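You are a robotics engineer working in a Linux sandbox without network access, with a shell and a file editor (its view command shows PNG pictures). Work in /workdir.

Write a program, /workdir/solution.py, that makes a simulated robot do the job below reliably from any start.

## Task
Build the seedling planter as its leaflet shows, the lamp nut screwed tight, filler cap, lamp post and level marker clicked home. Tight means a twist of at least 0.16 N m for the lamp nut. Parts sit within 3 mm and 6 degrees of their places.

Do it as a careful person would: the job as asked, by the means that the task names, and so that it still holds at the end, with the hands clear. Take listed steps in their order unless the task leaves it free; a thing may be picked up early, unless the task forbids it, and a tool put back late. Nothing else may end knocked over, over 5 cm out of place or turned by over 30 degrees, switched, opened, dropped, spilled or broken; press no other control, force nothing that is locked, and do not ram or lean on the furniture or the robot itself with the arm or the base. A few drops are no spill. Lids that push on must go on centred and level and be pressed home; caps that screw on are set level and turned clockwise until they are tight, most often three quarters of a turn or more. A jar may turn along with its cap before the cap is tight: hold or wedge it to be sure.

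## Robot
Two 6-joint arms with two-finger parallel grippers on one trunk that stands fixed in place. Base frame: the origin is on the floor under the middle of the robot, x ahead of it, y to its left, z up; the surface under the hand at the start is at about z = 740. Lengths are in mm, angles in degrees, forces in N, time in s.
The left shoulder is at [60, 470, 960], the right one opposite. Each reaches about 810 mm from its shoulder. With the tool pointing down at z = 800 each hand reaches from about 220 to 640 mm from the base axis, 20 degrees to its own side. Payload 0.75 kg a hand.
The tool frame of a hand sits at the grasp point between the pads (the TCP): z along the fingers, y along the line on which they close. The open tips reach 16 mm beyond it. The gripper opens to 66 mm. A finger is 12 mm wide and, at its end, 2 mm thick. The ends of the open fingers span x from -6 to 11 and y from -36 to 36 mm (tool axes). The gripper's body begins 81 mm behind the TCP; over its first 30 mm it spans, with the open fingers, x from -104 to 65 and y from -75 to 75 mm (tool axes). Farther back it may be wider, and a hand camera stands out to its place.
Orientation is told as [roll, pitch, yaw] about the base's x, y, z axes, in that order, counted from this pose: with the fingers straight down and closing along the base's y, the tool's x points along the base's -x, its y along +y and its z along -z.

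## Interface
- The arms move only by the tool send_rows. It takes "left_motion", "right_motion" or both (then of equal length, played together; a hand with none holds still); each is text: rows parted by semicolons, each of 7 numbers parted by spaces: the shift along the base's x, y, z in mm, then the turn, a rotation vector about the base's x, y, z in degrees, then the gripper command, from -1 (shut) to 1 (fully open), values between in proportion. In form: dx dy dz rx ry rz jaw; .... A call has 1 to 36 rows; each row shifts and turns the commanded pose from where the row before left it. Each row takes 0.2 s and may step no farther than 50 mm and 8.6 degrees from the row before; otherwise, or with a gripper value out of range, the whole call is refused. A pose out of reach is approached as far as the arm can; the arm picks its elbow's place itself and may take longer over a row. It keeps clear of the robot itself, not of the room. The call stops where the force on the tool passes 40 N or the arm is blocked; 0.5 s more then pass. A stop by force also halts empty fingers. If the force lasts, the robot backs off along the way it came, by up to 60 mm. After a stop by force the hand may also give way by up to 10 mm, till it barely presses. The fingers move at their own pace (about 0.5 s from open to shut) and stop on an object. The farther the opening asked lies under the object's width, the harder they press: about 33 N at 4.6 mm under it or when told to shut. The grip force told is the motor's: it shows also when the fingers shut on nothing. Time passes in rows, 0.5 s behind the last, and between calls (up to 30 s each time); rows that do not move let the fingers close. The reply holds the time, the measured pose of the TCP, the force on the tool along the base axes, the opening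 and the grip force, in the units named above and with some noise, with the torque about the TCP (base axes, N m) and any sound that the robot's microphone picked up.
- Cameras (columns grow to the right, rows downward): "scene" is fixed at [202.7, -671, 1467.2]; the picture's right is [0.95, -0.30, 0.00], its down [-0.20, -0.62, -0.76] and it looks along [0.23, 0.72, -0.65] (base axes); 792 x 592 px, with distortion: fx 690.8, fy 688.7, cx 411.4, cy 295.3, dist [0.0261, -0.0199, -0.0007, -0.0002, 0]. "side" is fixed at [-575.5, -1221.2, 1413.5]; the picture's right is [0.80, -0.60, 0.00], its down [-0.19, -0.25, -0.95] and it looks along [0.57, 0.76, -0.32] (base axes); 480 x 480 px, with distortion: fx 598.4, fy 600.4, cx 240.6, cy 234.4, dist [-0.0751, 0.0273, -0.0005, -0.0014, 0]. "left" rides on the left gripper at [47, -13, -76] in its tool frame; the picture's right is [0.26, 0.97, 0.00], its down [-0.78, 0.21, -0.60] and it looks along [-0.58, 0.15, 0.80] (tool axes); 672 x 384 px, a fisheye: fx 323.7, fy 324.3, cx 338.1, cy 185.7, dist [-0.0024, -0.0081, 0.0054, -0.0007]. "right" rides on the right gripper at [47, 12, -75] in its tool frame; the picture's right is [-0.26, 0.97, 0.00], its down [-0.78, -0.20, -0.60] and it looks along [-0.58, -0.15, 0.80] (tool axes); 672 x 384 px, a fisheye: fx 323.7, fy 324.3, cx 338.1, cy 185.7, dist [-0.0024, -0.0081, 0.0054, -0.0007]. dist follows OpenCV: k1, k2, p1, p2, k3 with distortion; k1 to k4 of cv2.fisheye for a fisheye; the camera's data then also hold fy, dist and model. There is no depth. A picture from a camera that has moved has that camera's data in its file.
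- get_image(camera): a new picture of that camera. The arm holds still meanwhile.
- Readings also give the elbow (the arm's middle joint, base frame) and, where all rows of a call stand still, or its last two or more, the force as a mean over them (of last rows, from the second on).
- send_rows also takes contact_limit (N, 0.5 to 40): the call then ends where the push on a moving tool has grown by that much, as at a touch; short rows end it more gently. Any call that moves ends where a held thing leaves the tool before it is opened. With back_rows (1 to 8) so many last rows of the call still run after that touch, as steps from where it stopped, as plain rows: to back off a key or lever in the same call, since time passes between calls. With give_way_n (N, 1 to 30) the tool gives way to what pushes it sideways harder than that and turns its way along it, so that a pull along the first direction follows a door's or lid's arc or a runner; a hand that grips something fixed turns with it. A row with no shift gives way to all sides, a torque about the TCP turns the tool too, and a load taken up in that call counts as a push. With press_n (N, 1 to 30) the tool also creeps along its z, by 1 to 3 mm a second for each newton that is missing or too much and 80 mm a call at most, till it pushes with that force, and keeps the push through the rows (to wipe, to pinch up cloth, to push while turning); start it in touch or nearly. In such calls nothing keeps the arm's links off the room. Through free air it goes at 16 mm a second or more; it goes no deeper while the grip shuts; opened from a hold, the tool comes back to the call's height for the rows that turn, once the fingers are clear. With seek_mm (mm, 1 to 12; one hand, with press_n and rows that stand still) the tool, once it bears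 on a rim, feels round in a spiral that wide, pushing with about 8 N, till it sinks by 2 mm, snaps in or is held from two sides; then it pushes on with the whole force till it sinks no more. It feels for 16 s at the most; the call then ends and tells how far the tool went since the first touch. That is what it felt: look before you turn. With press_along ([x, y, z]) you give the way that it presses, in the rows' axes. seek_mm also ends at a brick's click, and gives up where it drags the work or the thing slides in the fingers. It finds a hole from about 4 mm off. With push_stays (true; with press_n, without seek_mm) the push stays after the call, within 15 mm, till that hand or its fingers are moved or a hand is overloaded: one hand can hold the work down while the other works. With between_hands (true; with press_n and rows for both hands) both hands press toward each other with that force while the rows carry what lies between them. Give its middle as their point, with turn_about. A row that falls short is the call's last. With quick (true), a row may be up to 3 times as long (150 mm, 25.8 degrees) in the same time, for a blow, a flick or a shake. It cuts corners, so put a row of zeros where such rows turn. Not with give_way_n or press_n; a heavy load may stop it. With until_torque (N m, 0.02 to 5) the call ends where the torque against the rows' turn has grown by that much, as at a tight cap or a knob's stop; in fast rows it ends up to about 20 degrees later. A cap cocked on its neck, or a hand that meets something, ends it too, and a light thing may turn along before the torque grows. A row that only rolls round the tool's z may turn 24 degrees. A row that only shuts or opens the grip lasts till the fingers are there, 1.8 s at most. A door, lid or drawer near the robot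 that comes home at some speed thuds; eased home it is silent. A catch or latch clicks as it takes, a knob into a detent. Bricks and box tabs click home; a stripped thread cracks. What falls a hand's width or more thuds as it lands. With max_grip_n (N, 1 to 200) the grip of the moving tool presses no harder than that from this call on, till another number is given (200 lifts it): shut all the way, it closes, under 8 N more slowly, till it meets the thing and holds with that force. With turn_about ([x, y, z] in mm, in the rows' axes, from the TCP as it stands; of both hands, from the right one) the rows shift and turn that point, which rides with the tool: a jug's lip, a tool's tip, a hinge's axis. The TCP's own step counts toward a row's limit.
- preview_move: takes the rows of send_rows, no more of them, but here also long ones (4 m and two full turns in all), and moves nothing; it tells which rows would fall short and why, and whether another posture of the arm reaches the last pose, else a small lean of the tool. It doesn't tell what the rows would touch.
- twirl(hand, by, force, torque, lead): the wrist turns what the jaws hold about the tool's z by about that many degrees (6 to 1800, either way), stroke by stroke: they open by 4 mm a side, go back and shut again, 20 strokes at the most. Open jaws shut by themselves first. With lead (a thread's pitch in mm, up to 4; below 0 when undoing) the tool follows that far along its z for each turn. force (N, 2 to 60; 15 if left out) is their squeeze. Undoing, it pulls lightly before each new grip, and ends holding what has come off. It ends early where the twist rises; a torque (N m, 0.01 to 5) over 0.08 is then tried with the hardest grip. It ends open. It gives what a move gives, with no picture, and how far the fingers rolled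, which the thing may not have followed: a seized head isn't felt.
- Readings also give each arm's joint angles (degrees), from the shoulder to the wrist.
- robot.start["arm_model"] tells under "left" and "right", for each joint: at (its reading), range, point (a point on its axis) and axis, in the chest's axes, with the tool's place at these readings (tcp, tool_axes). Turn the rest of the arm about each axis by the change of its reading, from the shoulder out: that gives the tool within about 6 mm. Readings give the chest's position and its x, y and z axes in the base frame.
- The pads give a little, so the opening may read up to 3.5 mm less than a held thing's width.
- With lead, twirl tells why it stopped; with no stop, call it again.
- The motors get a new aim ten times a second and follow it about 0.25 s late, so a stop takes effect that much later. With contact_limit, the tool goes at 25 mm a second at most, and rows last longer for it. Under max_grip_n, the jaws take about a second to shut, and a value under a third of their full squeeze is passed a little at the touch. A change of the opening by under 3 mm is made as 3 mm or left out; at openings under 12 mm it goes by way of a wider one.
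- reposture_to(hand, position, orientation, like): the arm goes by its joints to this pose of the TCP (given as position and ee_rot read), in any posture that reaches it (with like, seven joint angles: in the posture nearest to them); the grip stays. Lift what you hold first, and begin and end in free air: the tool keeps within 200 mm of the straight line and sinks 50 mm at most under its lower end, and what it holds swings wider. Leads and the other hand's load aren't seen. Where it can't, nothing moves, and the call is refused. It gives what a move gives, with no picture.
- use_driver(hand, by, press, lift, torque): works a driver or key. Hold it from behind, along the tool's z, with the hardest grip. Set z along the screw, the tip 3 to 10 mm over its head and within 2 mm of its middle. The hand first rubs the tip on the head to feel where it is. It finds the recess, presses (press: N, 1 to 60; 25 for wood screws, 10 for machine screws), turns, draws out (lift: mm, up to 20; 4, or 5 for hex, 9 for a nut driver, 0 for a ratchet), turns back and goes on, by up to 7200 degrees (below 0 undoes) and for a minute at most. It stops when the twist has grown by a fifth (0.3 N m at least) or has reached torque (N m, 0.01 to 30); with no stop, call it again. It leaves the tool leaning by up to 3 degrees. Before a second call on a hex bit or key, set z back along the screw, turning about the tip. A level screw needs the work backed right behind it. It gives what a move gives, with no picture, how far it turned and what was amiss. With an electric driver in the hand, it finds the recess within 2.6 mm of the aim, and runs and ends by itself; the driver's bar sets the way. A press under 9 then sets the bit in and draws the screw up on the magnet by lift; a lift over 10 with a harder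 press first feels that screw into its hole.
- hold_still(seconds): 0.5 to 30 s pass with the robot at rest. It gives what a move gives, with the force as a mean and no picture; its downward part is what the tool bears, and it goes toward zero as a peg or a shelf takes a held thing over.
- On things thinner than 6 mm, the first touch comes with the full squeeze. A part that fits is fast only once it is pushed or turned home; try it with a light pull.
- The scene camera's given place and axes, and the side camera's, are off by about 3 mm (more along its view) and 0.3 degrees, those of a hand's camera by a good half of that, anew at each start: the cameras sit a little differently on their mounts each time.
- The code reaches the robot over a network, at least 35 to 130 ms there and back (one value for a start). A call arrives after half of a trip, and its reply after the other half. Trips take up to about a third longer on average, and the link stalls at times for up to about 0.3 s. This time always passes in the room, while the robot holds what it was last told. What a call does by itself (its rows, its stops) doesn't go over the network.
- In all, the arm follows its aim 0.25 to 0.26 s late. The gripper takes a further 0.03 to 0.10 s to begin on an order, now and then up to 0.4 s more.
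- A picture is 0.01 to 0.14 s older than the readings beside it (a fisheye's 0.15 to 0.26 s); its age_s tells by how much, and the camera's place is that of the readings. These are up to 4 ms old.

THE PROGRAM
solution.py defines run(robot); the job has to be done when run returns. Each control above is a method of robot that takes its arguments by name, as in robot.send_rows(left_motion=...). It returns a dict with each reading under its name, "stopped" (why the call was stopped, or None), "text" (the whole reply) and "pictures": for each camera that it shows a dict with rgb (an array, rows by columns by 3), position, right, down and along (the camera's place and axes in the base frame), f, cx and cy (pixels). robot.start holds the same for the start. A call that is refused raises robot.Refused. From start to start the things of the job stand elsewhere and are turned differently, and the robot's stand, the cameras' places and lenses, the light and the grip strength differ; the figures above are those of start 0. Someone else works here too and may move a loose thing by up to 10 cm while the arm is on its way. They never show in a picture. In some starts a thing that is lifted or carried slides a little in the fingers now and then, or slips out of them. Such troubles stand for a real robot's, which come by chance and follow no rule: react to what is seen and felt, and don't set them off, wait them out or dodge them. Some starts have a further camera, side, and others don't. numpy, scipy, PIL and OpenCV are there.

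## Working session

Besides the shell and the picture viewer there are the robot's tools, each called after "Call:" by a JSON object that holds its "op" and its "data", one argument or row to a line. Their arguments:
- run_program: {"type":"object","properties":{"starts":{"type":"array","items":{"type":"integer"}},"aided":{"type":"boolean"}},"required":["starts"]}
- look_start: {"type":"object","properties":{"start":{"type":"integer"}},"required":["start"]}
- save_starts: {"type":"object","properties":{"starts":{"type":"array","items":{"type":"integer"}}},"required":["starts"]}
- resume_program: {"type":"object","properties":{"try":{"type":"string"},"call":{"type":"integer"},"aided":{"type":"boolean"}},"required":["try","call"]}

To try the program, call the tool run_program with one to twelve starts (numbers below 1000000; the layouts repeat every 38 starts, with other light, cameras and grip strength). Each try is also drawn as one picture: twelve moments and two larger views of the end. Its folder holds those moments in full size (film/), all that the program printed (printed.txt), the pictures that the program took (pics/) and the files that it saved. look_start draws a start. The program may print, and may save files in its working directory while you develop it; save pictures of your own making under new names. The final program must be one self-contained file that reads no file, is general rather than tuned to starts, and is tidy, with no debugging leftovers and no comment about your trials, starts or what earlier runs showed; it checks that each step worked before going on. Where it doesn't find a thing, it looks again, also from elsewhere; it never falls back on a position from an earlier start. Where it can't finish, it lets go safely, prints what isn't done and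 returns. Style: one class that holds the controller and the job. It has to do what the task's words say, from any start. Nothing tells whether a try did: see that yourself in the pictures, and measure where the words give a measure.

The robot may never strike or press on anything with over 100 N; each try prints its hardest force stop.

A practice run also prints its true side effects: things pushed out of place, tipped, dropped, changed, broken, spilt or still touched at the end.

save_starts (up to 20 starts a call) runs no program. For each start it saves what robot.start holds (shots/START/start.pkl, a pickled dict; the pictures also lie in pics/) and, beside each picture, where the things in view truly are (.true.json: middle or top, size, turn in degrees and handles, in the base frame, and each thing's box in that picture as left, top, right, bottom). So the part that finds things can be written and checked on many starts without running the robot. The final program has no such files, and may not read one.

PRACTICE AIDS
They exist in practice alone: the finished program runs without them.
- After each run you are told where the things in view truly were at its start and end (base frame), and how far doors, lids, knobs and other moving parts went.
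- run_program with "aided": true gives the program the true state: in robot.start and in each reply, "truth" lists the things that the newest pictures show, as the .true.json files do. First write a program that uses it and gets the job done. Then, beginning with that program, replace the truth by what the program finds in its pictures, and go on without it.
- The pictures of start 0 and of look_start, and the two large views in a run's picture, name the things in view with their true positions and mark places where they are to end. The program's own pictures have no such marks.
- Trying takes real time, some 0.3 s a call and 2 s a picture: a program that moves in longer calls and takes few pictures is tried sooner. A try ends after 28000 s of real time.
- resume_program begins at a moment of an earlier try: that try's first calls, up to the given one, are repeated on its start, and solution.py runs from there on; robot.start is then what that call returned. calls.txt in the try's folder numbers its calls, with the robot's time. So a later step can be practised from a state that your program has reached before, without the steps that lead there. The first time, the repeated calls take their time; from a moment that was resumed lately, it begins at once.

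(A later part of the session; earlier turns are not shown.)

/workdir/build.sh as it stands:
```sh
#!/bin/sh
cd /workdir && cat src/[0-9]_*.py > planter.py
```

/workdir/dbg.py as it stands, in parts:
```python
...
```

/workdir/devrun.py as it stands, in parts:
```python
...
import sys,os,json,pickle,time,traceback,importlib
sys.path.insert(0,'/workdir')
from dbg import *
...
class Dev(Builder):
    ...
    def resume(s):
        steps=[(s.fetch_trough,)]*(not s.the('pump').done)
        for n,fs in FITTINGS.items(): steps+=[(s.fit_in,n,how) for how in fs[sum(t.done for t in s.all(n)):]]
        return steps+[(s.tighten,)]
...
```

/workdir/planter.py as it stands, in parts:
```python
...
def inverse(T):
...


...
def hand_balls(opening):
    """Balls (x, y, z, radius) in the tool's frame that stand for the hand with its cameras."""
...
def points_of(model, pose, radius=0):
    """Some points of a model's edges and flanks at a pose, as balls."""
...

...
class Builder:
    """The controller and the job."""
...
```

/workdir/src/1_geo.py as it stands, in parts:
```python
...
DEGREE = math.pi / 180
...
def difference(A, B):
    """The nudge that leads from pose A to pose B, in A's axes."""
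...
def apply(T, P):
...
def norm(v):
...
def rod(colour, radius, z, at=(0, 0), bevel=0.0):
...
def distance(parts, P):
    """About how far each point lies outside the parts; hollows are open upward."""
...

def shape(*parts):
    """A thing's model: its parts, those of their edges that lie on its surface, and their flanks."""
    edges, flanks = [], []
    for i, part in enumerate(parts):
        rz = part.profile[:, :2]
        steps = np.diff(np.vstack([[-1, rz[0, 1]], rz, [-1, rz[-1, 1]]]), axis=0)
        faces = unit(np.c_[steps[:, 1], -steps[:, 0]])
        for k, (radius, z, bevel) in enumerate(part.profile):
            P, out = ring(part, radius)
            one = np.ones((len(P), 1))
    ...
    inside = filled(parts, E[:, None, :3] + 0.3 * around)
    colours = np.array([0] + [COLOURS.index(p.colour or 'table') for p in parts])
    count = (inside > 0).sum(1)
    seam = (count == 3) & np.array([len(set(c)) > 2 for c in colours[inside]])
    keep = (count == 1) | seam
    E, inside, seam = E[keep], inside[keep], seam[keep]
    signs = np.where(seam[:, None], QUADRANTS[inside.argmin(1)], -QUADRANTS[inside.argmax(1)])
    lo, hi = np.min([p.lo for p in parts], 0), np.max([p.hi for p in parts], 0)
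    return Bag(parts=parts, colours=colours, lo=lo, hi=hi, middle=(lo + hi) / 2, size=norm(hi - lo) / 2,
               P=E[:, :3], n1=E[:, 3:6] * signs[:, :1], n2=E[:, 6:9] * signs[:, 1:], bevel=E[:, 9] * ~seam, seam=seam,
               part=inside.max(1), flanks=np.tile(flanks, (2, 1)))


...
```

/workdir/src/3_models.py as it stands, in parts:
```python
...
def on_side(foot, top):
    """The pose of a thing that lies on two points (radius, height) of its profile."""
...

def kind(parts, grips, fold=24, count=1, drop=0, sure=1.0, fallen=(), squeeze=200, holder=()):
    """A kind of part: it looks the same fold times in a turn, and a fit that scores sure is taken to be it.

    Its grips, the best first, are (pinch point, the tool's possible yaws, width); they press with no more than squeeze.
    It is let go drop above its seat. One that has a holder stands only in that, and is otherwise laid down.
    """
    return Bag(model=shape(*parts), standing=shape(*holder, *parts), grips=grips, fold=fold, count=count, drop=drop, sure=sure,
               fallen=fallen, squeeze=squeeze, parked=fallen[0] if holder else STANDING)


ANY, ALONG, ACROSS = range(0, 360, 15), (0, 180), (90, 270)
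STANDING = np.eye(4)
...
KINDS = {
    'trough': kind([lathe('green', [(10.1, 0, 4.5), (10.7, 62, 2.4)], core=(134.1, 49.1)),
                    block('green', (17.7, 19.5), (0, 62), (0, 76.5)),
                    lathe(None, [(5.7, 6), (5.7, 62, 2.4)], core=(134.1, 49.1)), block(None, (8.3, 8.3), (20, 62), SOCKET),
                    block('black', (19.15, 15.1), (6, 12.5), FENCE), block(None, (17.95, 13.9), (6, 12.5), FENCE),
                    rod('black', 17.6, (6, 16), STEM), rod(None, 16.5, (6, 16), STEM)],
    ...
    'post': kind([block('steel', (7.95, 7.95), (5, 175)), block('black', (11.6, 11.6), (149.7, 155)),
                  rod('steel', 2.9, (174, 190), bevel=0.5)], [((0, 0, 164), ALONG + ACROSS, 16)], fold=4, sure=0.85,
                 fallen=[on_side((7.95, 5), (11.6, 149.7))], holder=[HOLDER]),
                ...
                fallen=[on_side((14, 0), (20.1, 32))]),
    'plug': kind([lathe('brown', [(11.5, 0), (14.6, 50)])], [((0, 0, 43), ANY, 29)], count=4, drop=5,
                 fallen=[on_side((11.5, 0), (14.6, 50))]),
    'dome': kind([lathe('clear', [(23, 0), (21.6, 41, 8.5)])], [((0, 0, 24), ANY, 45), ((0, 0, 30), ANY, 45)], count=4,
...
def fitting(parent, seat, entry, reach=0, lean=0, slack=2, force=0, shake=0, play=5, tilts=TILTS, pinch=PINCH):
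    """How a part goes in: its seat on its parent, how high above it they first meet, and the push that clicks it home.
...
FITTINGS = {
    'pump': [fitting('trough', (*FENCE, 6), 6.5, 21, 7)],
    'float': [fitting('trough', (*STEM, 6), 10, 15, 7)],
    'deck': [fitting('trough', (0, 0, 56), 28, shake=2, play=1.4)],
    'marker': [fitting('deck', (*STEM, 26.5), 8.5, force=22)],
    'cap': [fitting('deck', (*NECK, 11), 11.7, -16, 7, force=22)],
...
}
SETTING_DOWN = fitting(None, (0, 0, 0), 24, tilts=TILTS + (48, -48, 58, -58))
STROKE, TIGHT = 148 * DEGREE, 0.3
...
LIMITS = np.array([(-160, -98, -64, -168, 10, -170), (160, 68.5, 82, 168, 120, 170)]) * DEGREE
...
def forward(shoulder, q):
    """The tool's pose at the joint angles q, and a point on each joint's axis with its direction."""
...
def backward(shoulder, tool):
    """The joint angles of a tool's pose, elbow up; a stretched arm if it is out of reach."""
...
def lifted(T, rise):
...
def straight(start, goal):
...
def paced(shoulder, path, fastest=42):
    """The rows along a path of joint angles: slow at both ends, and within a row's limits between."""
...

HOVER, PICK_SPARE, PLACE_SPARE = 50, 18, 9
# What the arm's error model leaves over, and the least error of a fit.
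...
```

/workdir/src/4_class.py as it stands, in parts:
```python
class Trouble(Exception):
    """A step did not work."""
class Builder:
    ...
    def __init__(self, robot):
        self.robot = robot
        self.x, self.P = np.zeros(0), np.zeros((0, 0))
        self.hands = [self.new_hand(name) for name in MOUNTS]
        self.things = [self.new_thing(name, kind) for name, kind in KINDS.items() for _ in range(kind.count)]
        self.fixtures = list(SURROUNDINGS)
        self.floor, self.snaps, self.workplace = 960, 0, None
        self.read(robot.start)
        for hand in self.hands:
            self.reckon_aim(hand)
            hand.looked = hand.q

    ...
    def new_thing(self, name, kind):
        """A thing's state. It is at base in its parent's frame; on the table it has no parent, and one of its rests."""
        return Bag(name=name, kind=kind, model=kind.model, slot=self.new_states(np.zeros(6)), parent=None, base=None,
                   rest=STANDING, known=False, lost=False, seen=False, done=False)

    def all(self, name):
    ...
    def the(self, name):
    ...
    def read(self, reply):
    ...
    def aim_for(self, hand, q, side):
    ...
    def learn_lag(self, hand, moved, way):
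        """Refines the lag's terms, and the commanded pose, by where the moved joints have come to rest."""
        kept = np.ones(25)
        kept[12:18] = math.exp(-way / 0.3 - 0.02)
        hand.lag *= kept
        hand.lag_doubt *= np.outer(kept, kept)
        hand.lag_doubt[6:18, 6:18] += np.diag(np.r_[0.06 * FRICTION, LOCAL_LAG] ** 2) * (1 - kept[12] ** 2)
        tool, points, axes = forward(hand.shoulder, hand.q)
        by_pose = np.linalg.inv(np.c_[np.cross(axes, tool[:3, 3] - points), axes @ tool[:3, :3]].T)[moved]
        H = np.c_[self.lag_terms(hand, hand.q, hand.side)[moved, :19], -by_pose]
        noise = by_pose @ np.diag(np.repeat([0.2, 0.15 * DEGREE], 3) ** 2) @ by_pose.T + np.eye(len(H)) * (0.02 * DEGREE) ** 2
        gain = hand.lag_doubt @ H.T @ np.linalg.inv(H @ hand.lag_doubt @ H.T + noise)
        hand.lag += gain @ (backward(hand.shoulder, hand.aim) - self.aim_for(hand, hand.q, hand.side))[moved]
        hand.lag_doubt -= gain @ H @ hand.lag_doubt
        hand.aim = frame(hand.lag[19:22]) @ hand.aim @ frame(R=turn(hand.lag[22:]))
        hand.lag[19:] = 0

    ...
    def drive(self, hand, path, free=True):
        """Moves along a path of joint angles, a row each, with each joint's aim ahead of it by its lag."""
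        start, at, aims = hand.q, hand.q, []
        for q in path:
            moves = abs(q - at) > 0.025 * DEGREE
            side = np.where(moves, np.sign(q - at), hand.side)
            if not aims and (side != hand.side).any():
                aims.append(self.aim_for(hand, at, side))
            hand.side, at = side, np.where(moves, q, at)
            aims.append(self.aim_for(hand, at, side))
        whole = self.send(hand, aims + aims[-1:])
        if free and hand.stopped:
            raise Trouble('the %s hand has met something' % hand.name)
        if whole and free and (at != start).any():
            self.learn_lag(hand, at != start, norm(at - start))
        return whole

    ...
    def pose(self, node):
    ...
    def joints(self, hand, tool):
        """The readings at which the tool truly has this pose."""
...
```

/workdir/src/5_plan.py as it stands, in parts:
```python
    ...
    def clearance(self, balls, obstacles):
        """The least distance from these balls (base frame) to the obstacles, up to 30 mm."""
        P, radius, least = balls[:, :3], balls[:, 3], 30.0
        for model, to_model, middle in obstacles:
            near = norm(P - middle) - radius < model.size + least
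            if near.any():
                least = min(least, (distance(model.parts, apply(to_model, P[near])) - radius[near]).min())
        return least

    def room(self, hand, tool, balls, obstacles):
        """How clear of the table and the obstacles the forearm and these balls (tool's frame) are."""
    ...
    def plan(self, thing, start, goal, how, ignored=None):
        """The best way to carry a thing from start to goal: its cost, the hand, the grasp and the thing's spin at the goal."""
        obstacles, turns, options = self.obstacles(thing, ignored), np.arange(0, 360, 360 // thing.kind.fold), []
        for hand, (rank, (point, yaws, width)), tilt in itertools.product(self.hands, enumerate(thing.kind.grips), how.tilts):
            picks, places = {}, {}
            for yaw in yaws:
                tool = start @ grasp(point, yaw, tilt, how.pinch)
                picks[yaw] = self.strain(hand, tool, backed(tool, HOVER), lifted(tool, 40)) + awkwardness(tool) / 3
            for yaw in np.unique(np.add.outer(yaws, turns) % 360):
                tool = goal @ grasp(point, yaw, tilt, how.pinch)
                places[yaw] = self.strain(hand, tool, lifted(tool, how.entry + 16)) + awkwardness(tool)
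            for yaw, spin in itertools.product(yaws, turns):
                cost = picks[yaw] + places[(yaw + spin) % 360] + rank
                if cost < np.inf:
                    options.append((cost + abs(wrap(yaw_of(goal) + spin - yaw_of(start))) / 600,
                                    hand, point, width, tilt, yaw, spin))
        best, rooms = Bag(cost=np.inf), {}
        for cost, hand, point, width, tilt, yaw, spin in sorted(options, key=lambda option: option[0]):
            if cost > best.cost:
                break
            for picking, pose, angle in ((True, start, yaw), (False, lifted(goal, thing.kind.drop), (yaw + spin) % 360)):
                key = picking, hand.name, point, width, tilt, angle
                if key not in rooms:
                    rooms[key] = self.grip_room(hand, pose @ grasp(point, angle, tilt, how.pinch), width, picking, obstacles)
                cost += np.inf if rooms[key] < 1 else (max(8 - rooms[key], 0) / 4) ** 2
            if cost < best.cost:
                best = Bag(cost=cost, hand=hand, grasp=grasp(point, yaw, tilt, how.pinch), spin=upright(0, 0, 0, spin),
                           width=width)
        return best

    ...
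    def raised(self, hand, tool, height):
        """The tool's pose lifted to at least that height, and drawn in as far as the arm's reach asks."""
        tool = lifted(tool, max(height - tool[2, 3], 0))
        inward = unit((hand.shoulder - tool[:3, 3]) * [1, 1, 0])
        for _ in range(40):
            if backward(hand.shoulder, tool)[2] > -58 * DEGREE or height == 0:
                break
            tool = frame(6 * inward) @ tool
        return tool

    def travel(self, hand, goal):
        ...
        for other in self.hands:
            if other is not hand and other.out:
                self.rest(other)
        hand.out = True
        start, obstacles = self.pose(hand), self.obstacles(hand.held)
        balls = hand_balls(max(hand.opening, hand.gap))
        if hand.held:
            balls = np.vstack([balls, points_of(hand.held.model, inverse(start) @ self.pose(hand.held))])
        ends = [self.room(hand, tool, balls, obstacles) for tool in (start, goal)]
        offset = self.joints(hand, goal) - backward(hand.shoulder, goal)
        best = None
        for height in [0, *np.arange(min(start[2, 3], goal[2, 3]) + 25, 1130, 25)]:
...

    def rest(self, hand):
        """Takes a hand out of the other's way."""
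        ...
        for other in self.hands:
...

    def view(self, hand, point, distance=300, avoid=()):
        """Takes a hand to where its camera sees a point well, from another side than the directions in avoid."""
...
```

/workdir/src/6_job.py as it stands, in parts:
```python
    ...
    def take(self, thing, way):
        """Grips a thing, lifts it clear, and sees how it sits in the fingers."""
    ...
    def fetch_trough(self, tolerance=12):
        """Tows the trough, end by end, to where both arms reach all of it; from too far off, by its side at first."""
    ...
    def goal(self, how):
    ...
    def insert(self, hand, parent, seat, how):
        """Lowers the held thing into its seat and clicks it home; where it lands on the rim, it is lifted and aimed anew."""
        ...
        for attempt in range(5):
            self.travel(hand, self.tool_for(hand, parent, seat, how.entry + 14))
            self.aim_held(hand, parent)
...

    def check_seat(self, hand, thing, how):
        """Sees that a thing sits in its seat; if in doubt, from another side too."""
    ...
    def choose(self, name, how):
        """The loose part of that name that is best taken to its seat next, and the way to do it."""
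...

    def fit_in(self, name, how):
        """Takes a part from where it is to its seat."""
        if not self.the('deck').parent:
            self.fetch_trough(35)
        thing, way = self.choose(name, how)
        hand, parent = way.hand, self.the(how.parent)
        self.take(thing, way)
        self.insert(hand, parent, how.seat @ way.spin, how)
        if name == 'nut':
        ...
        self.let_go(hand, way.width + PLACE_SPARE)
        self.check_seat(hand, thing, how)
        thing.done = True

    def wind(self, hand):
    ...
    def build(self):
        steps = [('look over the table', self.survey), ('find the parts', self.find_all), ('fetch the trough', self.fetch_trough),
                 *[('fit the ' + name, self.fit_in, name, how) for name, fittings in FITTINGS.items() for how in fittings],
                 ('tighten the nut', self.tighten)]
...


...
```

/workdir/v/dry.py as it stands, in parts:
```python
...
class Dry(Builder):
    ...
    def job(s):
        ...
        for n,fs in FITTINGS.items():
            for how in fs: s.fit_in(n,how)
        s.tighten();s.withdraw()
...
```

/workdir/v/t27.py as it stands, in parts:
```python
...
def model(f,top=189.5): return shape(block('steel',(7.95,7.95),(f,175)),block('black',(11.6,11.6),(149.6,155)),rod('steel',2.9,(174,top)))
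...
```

```bash
cd /workdir && cat > /tmp/e1.py <<'E'
import sys;sys.path.insert(0,'/workdir')
from v.sub import sub
# seedling as an obstacle
sub('src/1_geo.py','''def shape(*parts):
    """A thing's model: its parts, those of their edges that lie on its surface, and their flanks."""''','''def shape(*parts, bulk=()):
    """A thing's model: its parts, those of their edges that lie on its surface, and their flanks; bulk is only kept clear of."""''')
sub('src/1_geo.py','return Bag(parts=parts, colours=colours,','return Bag(parts=parts, solids=(*parts, *bulk), colours=colours,')
sub('src/5_plan.py','distance(model.parts, apply(to_model','distance(model.solids, apply(to_model')
sub('src/3_models.py','squeeze=200, holder=()):','squeeze=200, holder=(), bulk=()):')
sub('src/3_models.py','''    return Bag(model=shape(*parts), standing=shape(*holder, *parts), grips=grips, fold=fold, count=count, drop=drop, sure=sure,
               fallen=fallen, squeeze=squeeze, parked=fallen[0] if holder else STANDING)''','''    return Bag(model=shape(*parts, bulk=bulk), standing=shape(*holder, *parts, bulk=bulk), grips=grips, fold=fold, count=count,
               drop=drop, sure=sure, fallen=fallen, squeeze=squeeze, parked=fallen[0] if holder else STANDING)''')
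sub('src/3_models.py','''count=4, drop=5,
                 fallen=[on_side((11.5, 0), (14.6, 50))]),''','''count=4, drop=5,
                 fallen=[on_side((11.5, 0), (14.6, 50))], bulk=[rod('green', 9, (50, 61))]),''')
sub('src/3_models.py','[((0, 0, 164), ALONG + ACROSS, 16)]','[((0, 0, 166), ALONG + ACROSS, 16)]')
sub('src/3_models.py','HOVER, PICK_SPARE, PLACE_SPARE = 50, 18, 9','HOVER, STAGE, PICK_SPARE, PLACE_SPARE = 50, 17, 18, 9')
sub('src/5_plan.py','lifted(tool, how.entry + 16)','lifted(tool, how.entry + STAGE)')
sub('src/6_job.py','how.entry + 14)','how.entry + STAGE)')
# travel
s=open('src/5_plan.py').read();a=s.index('        ends = [self.room(hand, tool, balls');b=s.index('    def rest(self, hand)')
s=s[:a]+'''        ends = [(tool[:3, 3], self.room(hand, tool, balls, obstacles)) for tool in (start, goal)]

        def lack(q):
            """By how much the hand has too little room; right above the ends it needs hardly more than it has there."""
            tool = forward(hand.shoulder, q)[0]
            need = min(22, *(room - 1 + norm((tool[:3, 3] - end) * [0.5, 0.5, 0.1]) for end, room in ends))
            return max(need - self.room(hand, tool, balls, obstacles), 0)

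        best = Bag(cost=np.inf, lack=np.inf)
        for height in [0, *np.arange(min(start[2, 3], goal[2, 3]) + 25, 1130, 25)]:
            over = [self.raised(hand, tool, height) for tool in (start, goal)]
            up, down = ([backward(hand.shoulder, tool) for tool in straight(*leg)] for leg in ((start, over[0]), (over[1], goal)))
            across = np.linspace(up[-1], down[0], int(abs(down[0] - up[-1]) @ [35, 35, 25, 10, 12, 8]) + 2)
            path, cost = np.vstack([up, across, down]), (over[0][2, 3] + over[1][2, 3]) / 100
            if cost > best.cost:
                break
            if (abs(path - path.clip(*LIMITS)).max(0) < abs(path - path.clip(*LIMITS))[[0, -1]].max(0) + 2 * DEGREE).all():
                lacks = [max(map(lack, leg)) for leg in (up, across, down)]
                if cost + sum(lacks) < best.cost:
                    best = Bag(cost=cost + sum(lacks), lack=max(lacks), path=path)
        if best.lack > 15:
            raise Trouble('no free way for the %s hand' % hand.name)
        errors = np.linspace(hand.q - best.path[0], self.joints(hand, goal) - best.path[-1], len(best.path))
        self.drive(hand, paced(hand.shoulder, best.path + errors))

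'''+s[b:]
open('src/5_plan.py','w').write(s)
# robust lag, drive check
sub('src/4_class.py','''        gain = hand.lag_doubt @ H.T @ np.linalg.inv(H @ hand.lag_doubt @ H.T + noise)
        hand.lag += gain @ (backward(hand.shoulder, hand.aim) - self.aim_for(hand, hand.q, hand.side))[moved]
''','''        surprise = (backward(hand.shoulder, hand.aim) - self.aim_for(hand, hand.q, hand.side))[moved]
        spread = H @ hand.lag_doubt @ H.T + noise
        # A joint that rests far from where it should has stuck or met something, and counts for little.
        spread += np.diag(np.maximum(surprise ** 2 - 6 * spread.diagonal(), 0))
        gain = hand.lag_doubt @ H.T @ np.linalg.inv(spread)
        hand.lag += gain @ surprise
''')
sub('src/4_class.py','''        if free and hand.stopped:
            raise Trouble('the %s hand has met something' % hand.name)''','''        if free and (hand.stopped or norm(difference(*(forward(hand.shoulder, q)[0] for q in (hand.q, at)))[:3]) > 35):
            raise Trouble('the %s hand was held up' % hand.name)''')
# confirm what lies beneath
sub('src/4_class.py','self.floor, self.snaps, self.workplace = 960, 0, None','self.floor, self.snaps, self.workplace, self.jostled = 960, 0, None, False')
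sub('src/4_class.py','rest=STANDING, known=False, lost=False, seen=False, done=False)','rest=STANDING, known=False, lost=False, seen=False, done=False, number=None)')
sub('src/3_models.py',"SETTING_DOWN = fitting(","BENEATH = {'plug': 'pot', 'dome': 'plug'}\nSETTING_DOWN = fitting(")
sub('src/6_job.py','''    def fit_in(self, name, how):
        """Takes a part from where it is to its seat."""
        if not self.the('deck').parent:
            self.fetch_trough(35)
        thing, way = self.choose(name, how)
        hand, parent = way.hand, self.the(how.parent)
        self.take(thing, way)
''','''    def confirm(self, name, number):
        """Sees that a part which may have been jostled is still in its seat; an empty seat is filled anew."""
        thing = next((t for t in self.all(name) if t.done and t.number == number), None)
        if thing is None:
            self.fit_in(name, number)
        elif self.jostled:
            hand, thing.done = max(self.hands, key=lambda hand: hand.out), False
            hand.opening = 66
            self.view(hand, apply(self.pose(thing), thing.model.middle), 190)
            self.check_seat(hand, thing, FITTINGS[name][number])
            thing.done, self.jostled = True, False

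    def fit_in(self, name, number):
        """Takes a part from where it is to the seat of that number."""
        how = FITTINGS[name][number]
        if name in BENEATH:
            self.confirm(BENEATH[name], number)
        if not self.the('deck').parent:
            self.fetch_trough(35)
        thing, way = self.choose(name, how)
        hand, parent = way.hand, self.the(how.parent)
        self.take(thing, way)
        self.jostled = True
''')
sub('src/6_job.py','''        self.check_seat(hand, thing, how)
        thing.done = True
''','''        self.check_seat(hand, thing, how)
        thing.done, thing.number, self.jostled = True, number, False
''')
sub('src/6_job.py',"*[('fit the ' + name, self.fit_in, name, how) for name, fittings in FITTINGS.items() for how in fittings],","*[('fit the ' + name, self.fit_in, name, number) for name in FITTINGS for number in range(KINDS[name].count)],")
sub('devrun.py',"steps+=[(s.fit_in,n,how) for how in fs[sum(t.done for t in s.all(n)):]]","steps+=[(s.fit_in,n,k) for k in range(sum(t.done for t in s.all(n)),len(fs))]")
sub('v/dry.py',"for how in fs: s.fit_in(n,how)","for k in range(len(fs)): s.fit_in(n,k)")
E
python /tmp/e1.py && ./build.sh && time OMP_NUM_THREADS=1 python v/dry.py 3 9 12 15 0 30
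```

```text
3 t=832 pics=128 cpu=24 pumL2/20P floL0/0P capL0/-10P marR0/0P pumL2/-20 capR1/-20 potL4/-45 domR1/-20 posR3/45P domR3/-38 posR4/-45
9 t=819 pics=125 cpu=22 pumL0/0P floR0/0P capL0/0P marR0/0P troR1/-10 capL1/-20 potL1/-30 pluL4/-45 domR0/-20 domR4/-45 posR2/-38
12 t=815 pics=125 cpu=21 pumL0/0P floL0/0P capL0/-10P marR0/0P capR1/-20 potL4/-45 pluL2/-38 domR1/-20 domR3/-38 posR2/-38
15 t=600 pics=101 cpu=18 pumL0/0P floL0/0P capL0/0P nutR0/0P marR0/0P troR1/-10 capL1/-20 potL1/20 pluL3/-38 domR0/-20 posR3/45P 
   FAIL Trouble('no free way for the right hand')
0 t=891 pics=135 cpu=26 floL0/0P capL0/0P marL0/-10P pumL0/-10P floL0/-10P capL0/-10P capL1/-20 potL1/20 pluL1/-30 domR1/-20 domR2/-30 posR2/-38
30 t=805 pics=128 cpu=20 pumL0/0P floL0/0P capL0/-10P marR0/0P capR1/-20 pluL2/-30P potL6/-52 domR1/-20 domR2/-30 posR2/-38
real	1m9.561s
user	2m11.873s
sys	0m0.256s
```

```bash
cd /workdir && cat > v/t30.py <<'E'
import sys;sys.path.insert(0,'/workdir')
from v.dry import *
k=int(sys.argv[1]);b=Dry(k,False)
orig=Builder.travel
def tr(s,hand,goal):
    try: return orig(s,hand,goal)
    except Trouble:
        self=s;print(s.notes[-3:],hand.name,hand.held and hand.held.name,fmt(s.pose(hand)),fmt(goal),(hand.q/DEGREE).round(),(s.joints(hand,goal)/DEGREE).round())
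        start, obstacles = self.pose(hand), self.obstacles(hand.held)
        balls = hand_balls(max(hand.opening, hand.gap))
        if hand.held: balls = np.vstack([balls, points_of(hand.held.model, inverse(start) @ self.pose(hand.held))])
        ends = [(tool[:3, 3], self.room(hand, tool, balls, obstacles)) for tool in (start, goal)];print(ends)
        def lack(q):
            tool = forward(hand.shoulder, q)[0]
            need = min(22, *(room - 1 + norm((tool[:3, 3] - end) * [0.5, 0.5, 0.1]) for end, room in ends))
            return max(need - self.room(hand, tool, balls, obstacles), 0)
        for height in [0, *np.arange(min(start[2, 3], goal[2, 3]) + 25, 1130, 25)]:
            over = [self.raised(hand, tool, height) for tool in (start, goal)]
            up, down = ([backward(hand.shoulder, tool) for tool in straight(*leg)] for leg in ((start, over[0]), (over[1], goal)))
            across = np.linspace(up[-1], down[0], int(abs(down[0] - up[-1]) @ [35, 35, 25, 10, 12, 8]) + 2)
            path=np.vstack([up, across, down]);print(round(height),np.round([max(map(lack, leg)) for leg in (up, across, down)],1),(path.min(0)/DEGREE).round(),(path.max(0)/DEGREE).round())
        raise
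Builder.travel=tr
try: b.job()
except Trouble as e: print(e)
E
python v/t30.py 15
```

```text
['domR0/10', 'domR0/-20', 'posR3/45P'] right post (681.1,-296.0,954.6 y180.0 l135.0) (423.6,-300.0,777.2 y180.0 l136.4) [ 20.  35. -20. -25.  32.  35.] [ 19.  54. -21.  13.  96.  16.]
[(array([ 681.05, -296.  ,  954.61]), np.float64(13.000000000000227)), (array([ 423.58, -300.  ,  777.22]), np.float64(20.0))]
0 [ 0.  84.5  0. ] [ 19.  35. -21. -25.  35.  16.] [ 20.  54. -20.  13.  98.  35.]
802 [ 0.  72.3  0. ] [ 19.  35. -21. -25.  35.  16.] [ 20.  54. -20.  13. 101.  35.]
827 [ 0.  60.7  0. ] [ 19.  35. -21. -25.  35.  16.] [ 20.  54. -20.  13. 104.  35.]
852 [ 0. 50.  0.] [ 19.  35. -21. -25.  35.  16.] [ 20.  54. -20.  13. 106.  35.]
877 [ 0.  39.9  0. ] [ 19.  35. -22. -25.  35.  16.] [ 20.  54. -20.  14. 109.  35.]
902 [ 0.  30.5  0. ] [ 19.  35. -23. -25.  35.  16.] [ 20.  54. -20.  14. 113.  35.]
927 [ 0.  21.9  0. ] [ 19.  35. -25. -25.  35.  16.] [ 20.  54. -20.  14. 116.  35.]
952 [ 0.  16.9  0. ] [ 19.  35. -28. -25.  35.  16.] [ 20.  54. -20.  15. 120.  35.]
977 [0.  8.8 0. ] [ 19.  34. -31. -25.  35.  16.] [ 20.  54. -20.  15. 124.  35.]
1002 [0 0 0] [ 19.  33. -35. -25.  35.  16.] [ 20.  54. -20.  16. 128.  35.]
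1027 [0 0 0] [ 19.  32. -39. -25.  35.  16.] [ 20.  54. -20.  17. 132.  35.]
1052 [0 0 0] [ 19.  32. -45. -25.  35.  16.] [ 20.  54. -20.  19. 137.  35.]
1077 [0 0 0] [ 19.  32. -53. -25.  35.  16.] [ 20.  54. -20.  22. 143.  35.]
1102 [0 0 0] [ 19.  32. -54. -25.  35.  16.] [ 20.  54. -20.  23. 146.  35.]
1127 [0 0 0] [ 18.  31. -56. -25.  35.  16.] [ 20.  54. -19.  26. 150.  36.]
no free way for the right hand
```

```bash
cd /workdir && python - <<'E'
import sys;sys.path.insert(0,'/workdir')
from v.sub import sub
sub('src/5_plan.py','''        for _ in range(40):
            if backward(hand.shoulder, tool)[2] > -58 * DEGREE or height == 0:
                break
''','''        for _ in range(40 * (height > 0)):
            q = backward(hand.shoulder, tool) / DEGREE
            if q[2] > -58 and q[4] < 118:
                break
''')
sub('src/5_plan.py','''            if (abs(path - path.clip(*LIMITS)).max(0) < abs(path - path.clip(*LIMITS))[[0, -1]].max(0) + 2 * DEGREE).all():
''','''            beyond = abs(path - path.clip(*LIMITS))
            if (beyond < beyond[[0, -1]].max(0) + 2 * DEGREE).all():
''')
E
./build.sh && time OMP_NUM_THREADS=1 python v/dry.py
```

```text
0 t=891 pics=135 cpu=22 floL0/0P capL0/0P marL0/-10P pumL0/-10P floL0/-10P capL0/-10P capL1/-20 potL1/20 pluL1/-30 domR1/-20 domR2/-30 posR2/-38
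1 t=829 pics=128 cpu=19 floL0/0P capL0/-10P nutR0/0P marR0/0P capR1/-20 potL4/-45 pluL1/-20 domR1/-20 domR6/-52P domR2/-30 posR2/-38
2 t=795 pics=125 cpu=17 pumR0/0P floL0/0P capR0/10P marR0/0P pumL1/-10 capR1/-20 pluL1/-30 domR1/-20 domR2/-30 posR2/-38
3 t=833 pics=128 cpu=19 pumL2/20P floL0/0P capL0/-10P marR0/0P pumL2/-20 capR1/-20 potL4/-45 domR1/-20 posR3/45P domR3/-38 posR4/-45
4 t=798 pics=125 cpu=18 pumL0/0P floL0/0P capL0/-10P marR0/0P troR1/20 capR1/-20 pluL2/-38 domR1/-20 domR2/-30 posR2/-38
5 t=816 pics=125 cpu=19 pumL0/-10P floL0/0P capL0/-10P marR0/0P capR1/-20 potL1/20 pluL1/-30 domR1/-20 domR2/-30 posR2/-38
6 t=864 pics=131 cpu=19 pumL0/0P floL0/0P capR0/-10P nutR0/0P marR0/0P troR1/-10 capR1/-20 pluL1/-20 pluL2/-30 domR0/-20 posR4/48P domR3/-38 posR4/-52
7 t=796 pics=125 cpu=18 pumL0/0P floL0/10P capR0/10P marR0/-10P capR1/-20 potL1/20 pluL2/-38 domR1/-20 domR3/-38 posR2/-38
8 t=812 pics=128 cpu=18 pumL0/0P floL0/0P capR0/-10P nutR0/-10P marR0/0P capR1/-20 pluL4/-38 domR1/-20 domR3/-38 posR2/-38
9 t=819 pics=125 cpu=17 pumL0/0P floR0/0P capL0/0P marR0/0P troR1/-10 capL1/-20 potL1/-30 pluL4/-45 domR0/-20 domR4/-45 posR2/-38
10 t=819 pics=125 cpu=19 floL0/0P capL0/0P nutR0/0P marL0/-10P troR1/20 capL1/-20 potL2/-30 pluL2/-38 domR1/-20 domR2/-30 posR2/-38
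11 t=810 pics=128 cpu=20 pumL0/0P floL0/0P capL0/-10P marL0/0P troR1/20 capR1/-20 domR1/-20 domR5/-48P domR2/-30 posR2/-38
12 t=815 pics=125 cpu=19 pumL0/0P floL0/0P capL0/-10P marR0/0P capR1/-20 potL4/-45 pluL2/-38 domR1/-20 domR3/-38 posR2/-38
13 t=802 pics=125 cpu=18 pumL0/0P floL0/0P capL0/-10P marR0/0P capR1/-20 potL4/-45 domR0/-20 domR2/-30 posR2/-38
14 t=820 pics=125 cpu=18 pumL0/0P floL0/0P capL0/-10P marR0/0P capR1/-20 potL4/-45 pluL1/-20 domR1/-20 domR2/-30 posR2/-38
15 t=843 pics=131 cpu=18 pumL0/0P floL0/0P capL0/0P nutR0/0P marR0/0P troR1/-10 capL1/-20 potL1/20 pluL3/-38 domR0/-20 posR3/45P domR6/-52 posR4/-52
16 t=793 pics=122 cpu=16 floL0/0P capR0/0P marR0/0P troR1/20 capR1/-20 potL2/-30 pluL1/-20 domR1/-20 domR2/-30 posR2/-38
17 t=851 pics=131 cpu=20 pumL0/0P floL0/0P capL0/-10P nutR0/0P marR0/0P capR1/-20 potL1/20 pluL4/-45 domR1/-20 posR4/52P domR6/-52 posR4/-45
18 t=827 pics=131 cpu=22 pumL0/0P floL0/0P capL0/-10P nutR0/0P marR0/0P troR1/-10 capR1/-20 potL1/20 pluL1/-30 domR0/-20 domR8/-48P domR2/-30 posR2/-38
19 t=816 pics=125 cpu=19 pumL0/0P floL0/10P capR0/-10P marR0/0P capR1/-20 potL1/20 pluL2/-38 domR1/-20 domR2/-38 posR2/-38
20 t=813 pics=125 cpu=20 pumL0/0P floL0/10P capR0/10P marR0/0P capR1/-20 potL1/20 pluL1/-20 domR1/-20 domR6/-45 posR2/-38
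21 t=810 pics=125 cpu=20 pumL0/-10P floL0/0P capR0/10P marR0/0P capR1/-20 potL1/-30 pluL1/-20 domR1/-20 domR2/-30 posR2/-38
22 t=803 pics=125 cpu=20 pumL0/0P floL0/0P capR0/0P marR0/0P troR1/-10 capR1/-20 potL3/-38 pluL1/-20 domR1/-20 domR3/-38 posR2/-38
23 t=822 pics=128 cpu=21 floL0/0P capL0/-10P nutR0/0P marR0/0P troR1/20 decL2/0 capR1/-20 potL1/20 pluL6/-52 domR0/-20 posR4/48P domR2/-38 posR4/-45
24 t=828 pics=128 cpu=22 pumL1/0P floL0/0P capL0/-10P marL0/0P troR1/20 decL1/0 capR1/-20 potL1/-10 pluL4/-45 domR0/-20 posR4/48P domR6/-52 posR4/-52
25 t=769 pics=122 cpu=19 pumL0/0P floL0/0P capR0/-10P capR1/-20 domR1/-20 domR2/-30 posR2/-38
26 t=836 pics=128 cpu=19 pumL0/0P floL0/0P capL0/-10P marR0/0P capR1/-20 potL1/-30 pluL1/-20 domR1/-20 posR4/45P domR6/-52 posR4/-38
27 t=861 pics=128 cpu=20 pumL0/0P floL0/10P capR0/-10P marL0/0P troR1/-10 capR1/-20 potL4/-38 pluL3/-38 domR1/-20 posR3/45P domR4/-45 posR4/-45
28 t=837 pics=128 cpu=21 pumL0/0P floL0/10P capL0/0P marR0/0P capL1/-20 potL4/-38 pluL1/-30 domR0/-20 domR10/45P domR2/-30 posR2/-38
29 t=855 pics=131 cpu=19 pumL0/0P floL0/10P capR0/10P nutR0/-10P marR0/0P troR1/20 capR1/-20 potL1/-30 domR0/-20 posR3/45P domR5/-45 posR4/-38
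30 t=805 pics=128 cpu=18 pumL0/0P floL0/0P capL0/-10P marR0/0P capR1/-20 pluL2/-30P potL6/-52 domR1/-20 domR2/-30 posR2/-38
31 t=821 pics=128 cpu=18 pumL0/0P floL0/0P capR0/-10P marR0/0P capR1/-20 potL4/-38 pluL6/-52 domR1/-20 posR3/45P domR6/-52 posR4/-52
32 t=818 pics=125 cpu=18 pumL0/0P floL0/10P capR0/10P marR0/0P capR1/-20 potL2/-30 pluL2/-30 domR1/-20 domR2/-30 posR2/-38
33 t=841 pics=131 cpu=19 pumL0/0P floL0/0P capL0/-10P nutR0/0P marR0/0P troR1/-10 capR1/-20 potL1/-30 pluL1/-30 domR1/-20 posR3/45P domR4/-45 posR4/-52
34 t=805 pics=128 cpu=19 pumL0/0P floL0/0P capR0/-10P marR0/0P troR1/-10 capR1/-20 potL1/20 domR1/-20 posR3/45P domR3/-38 posR4/-38
35 t=837 pics=128 cpu=20 pumL0/0P floR0/-10P capR0/0P marR0/0P troR1/20 capR1/-20 pluL2/-38 domR0/-20 posR4/48P domR3/-38 posR5/-52
36 t=802 pics=125 cpu=19 pumL0/0P floL0/0P capL0/-10P marR0/0P troR1/-10 capR1/-20 pluL1/-20 domR1/-20 domR2/-30 posR2/-38
37 t=784 pics=122 cpu=18 pumL0/0P floL0/0P capL0/-10P capR1/-20 potL1/-30 pluL1/-30 domR1/-20 domR2/-30 posR2/-38
real	6m3.497s
user	11m59.837s
sys	0m0.144s
```

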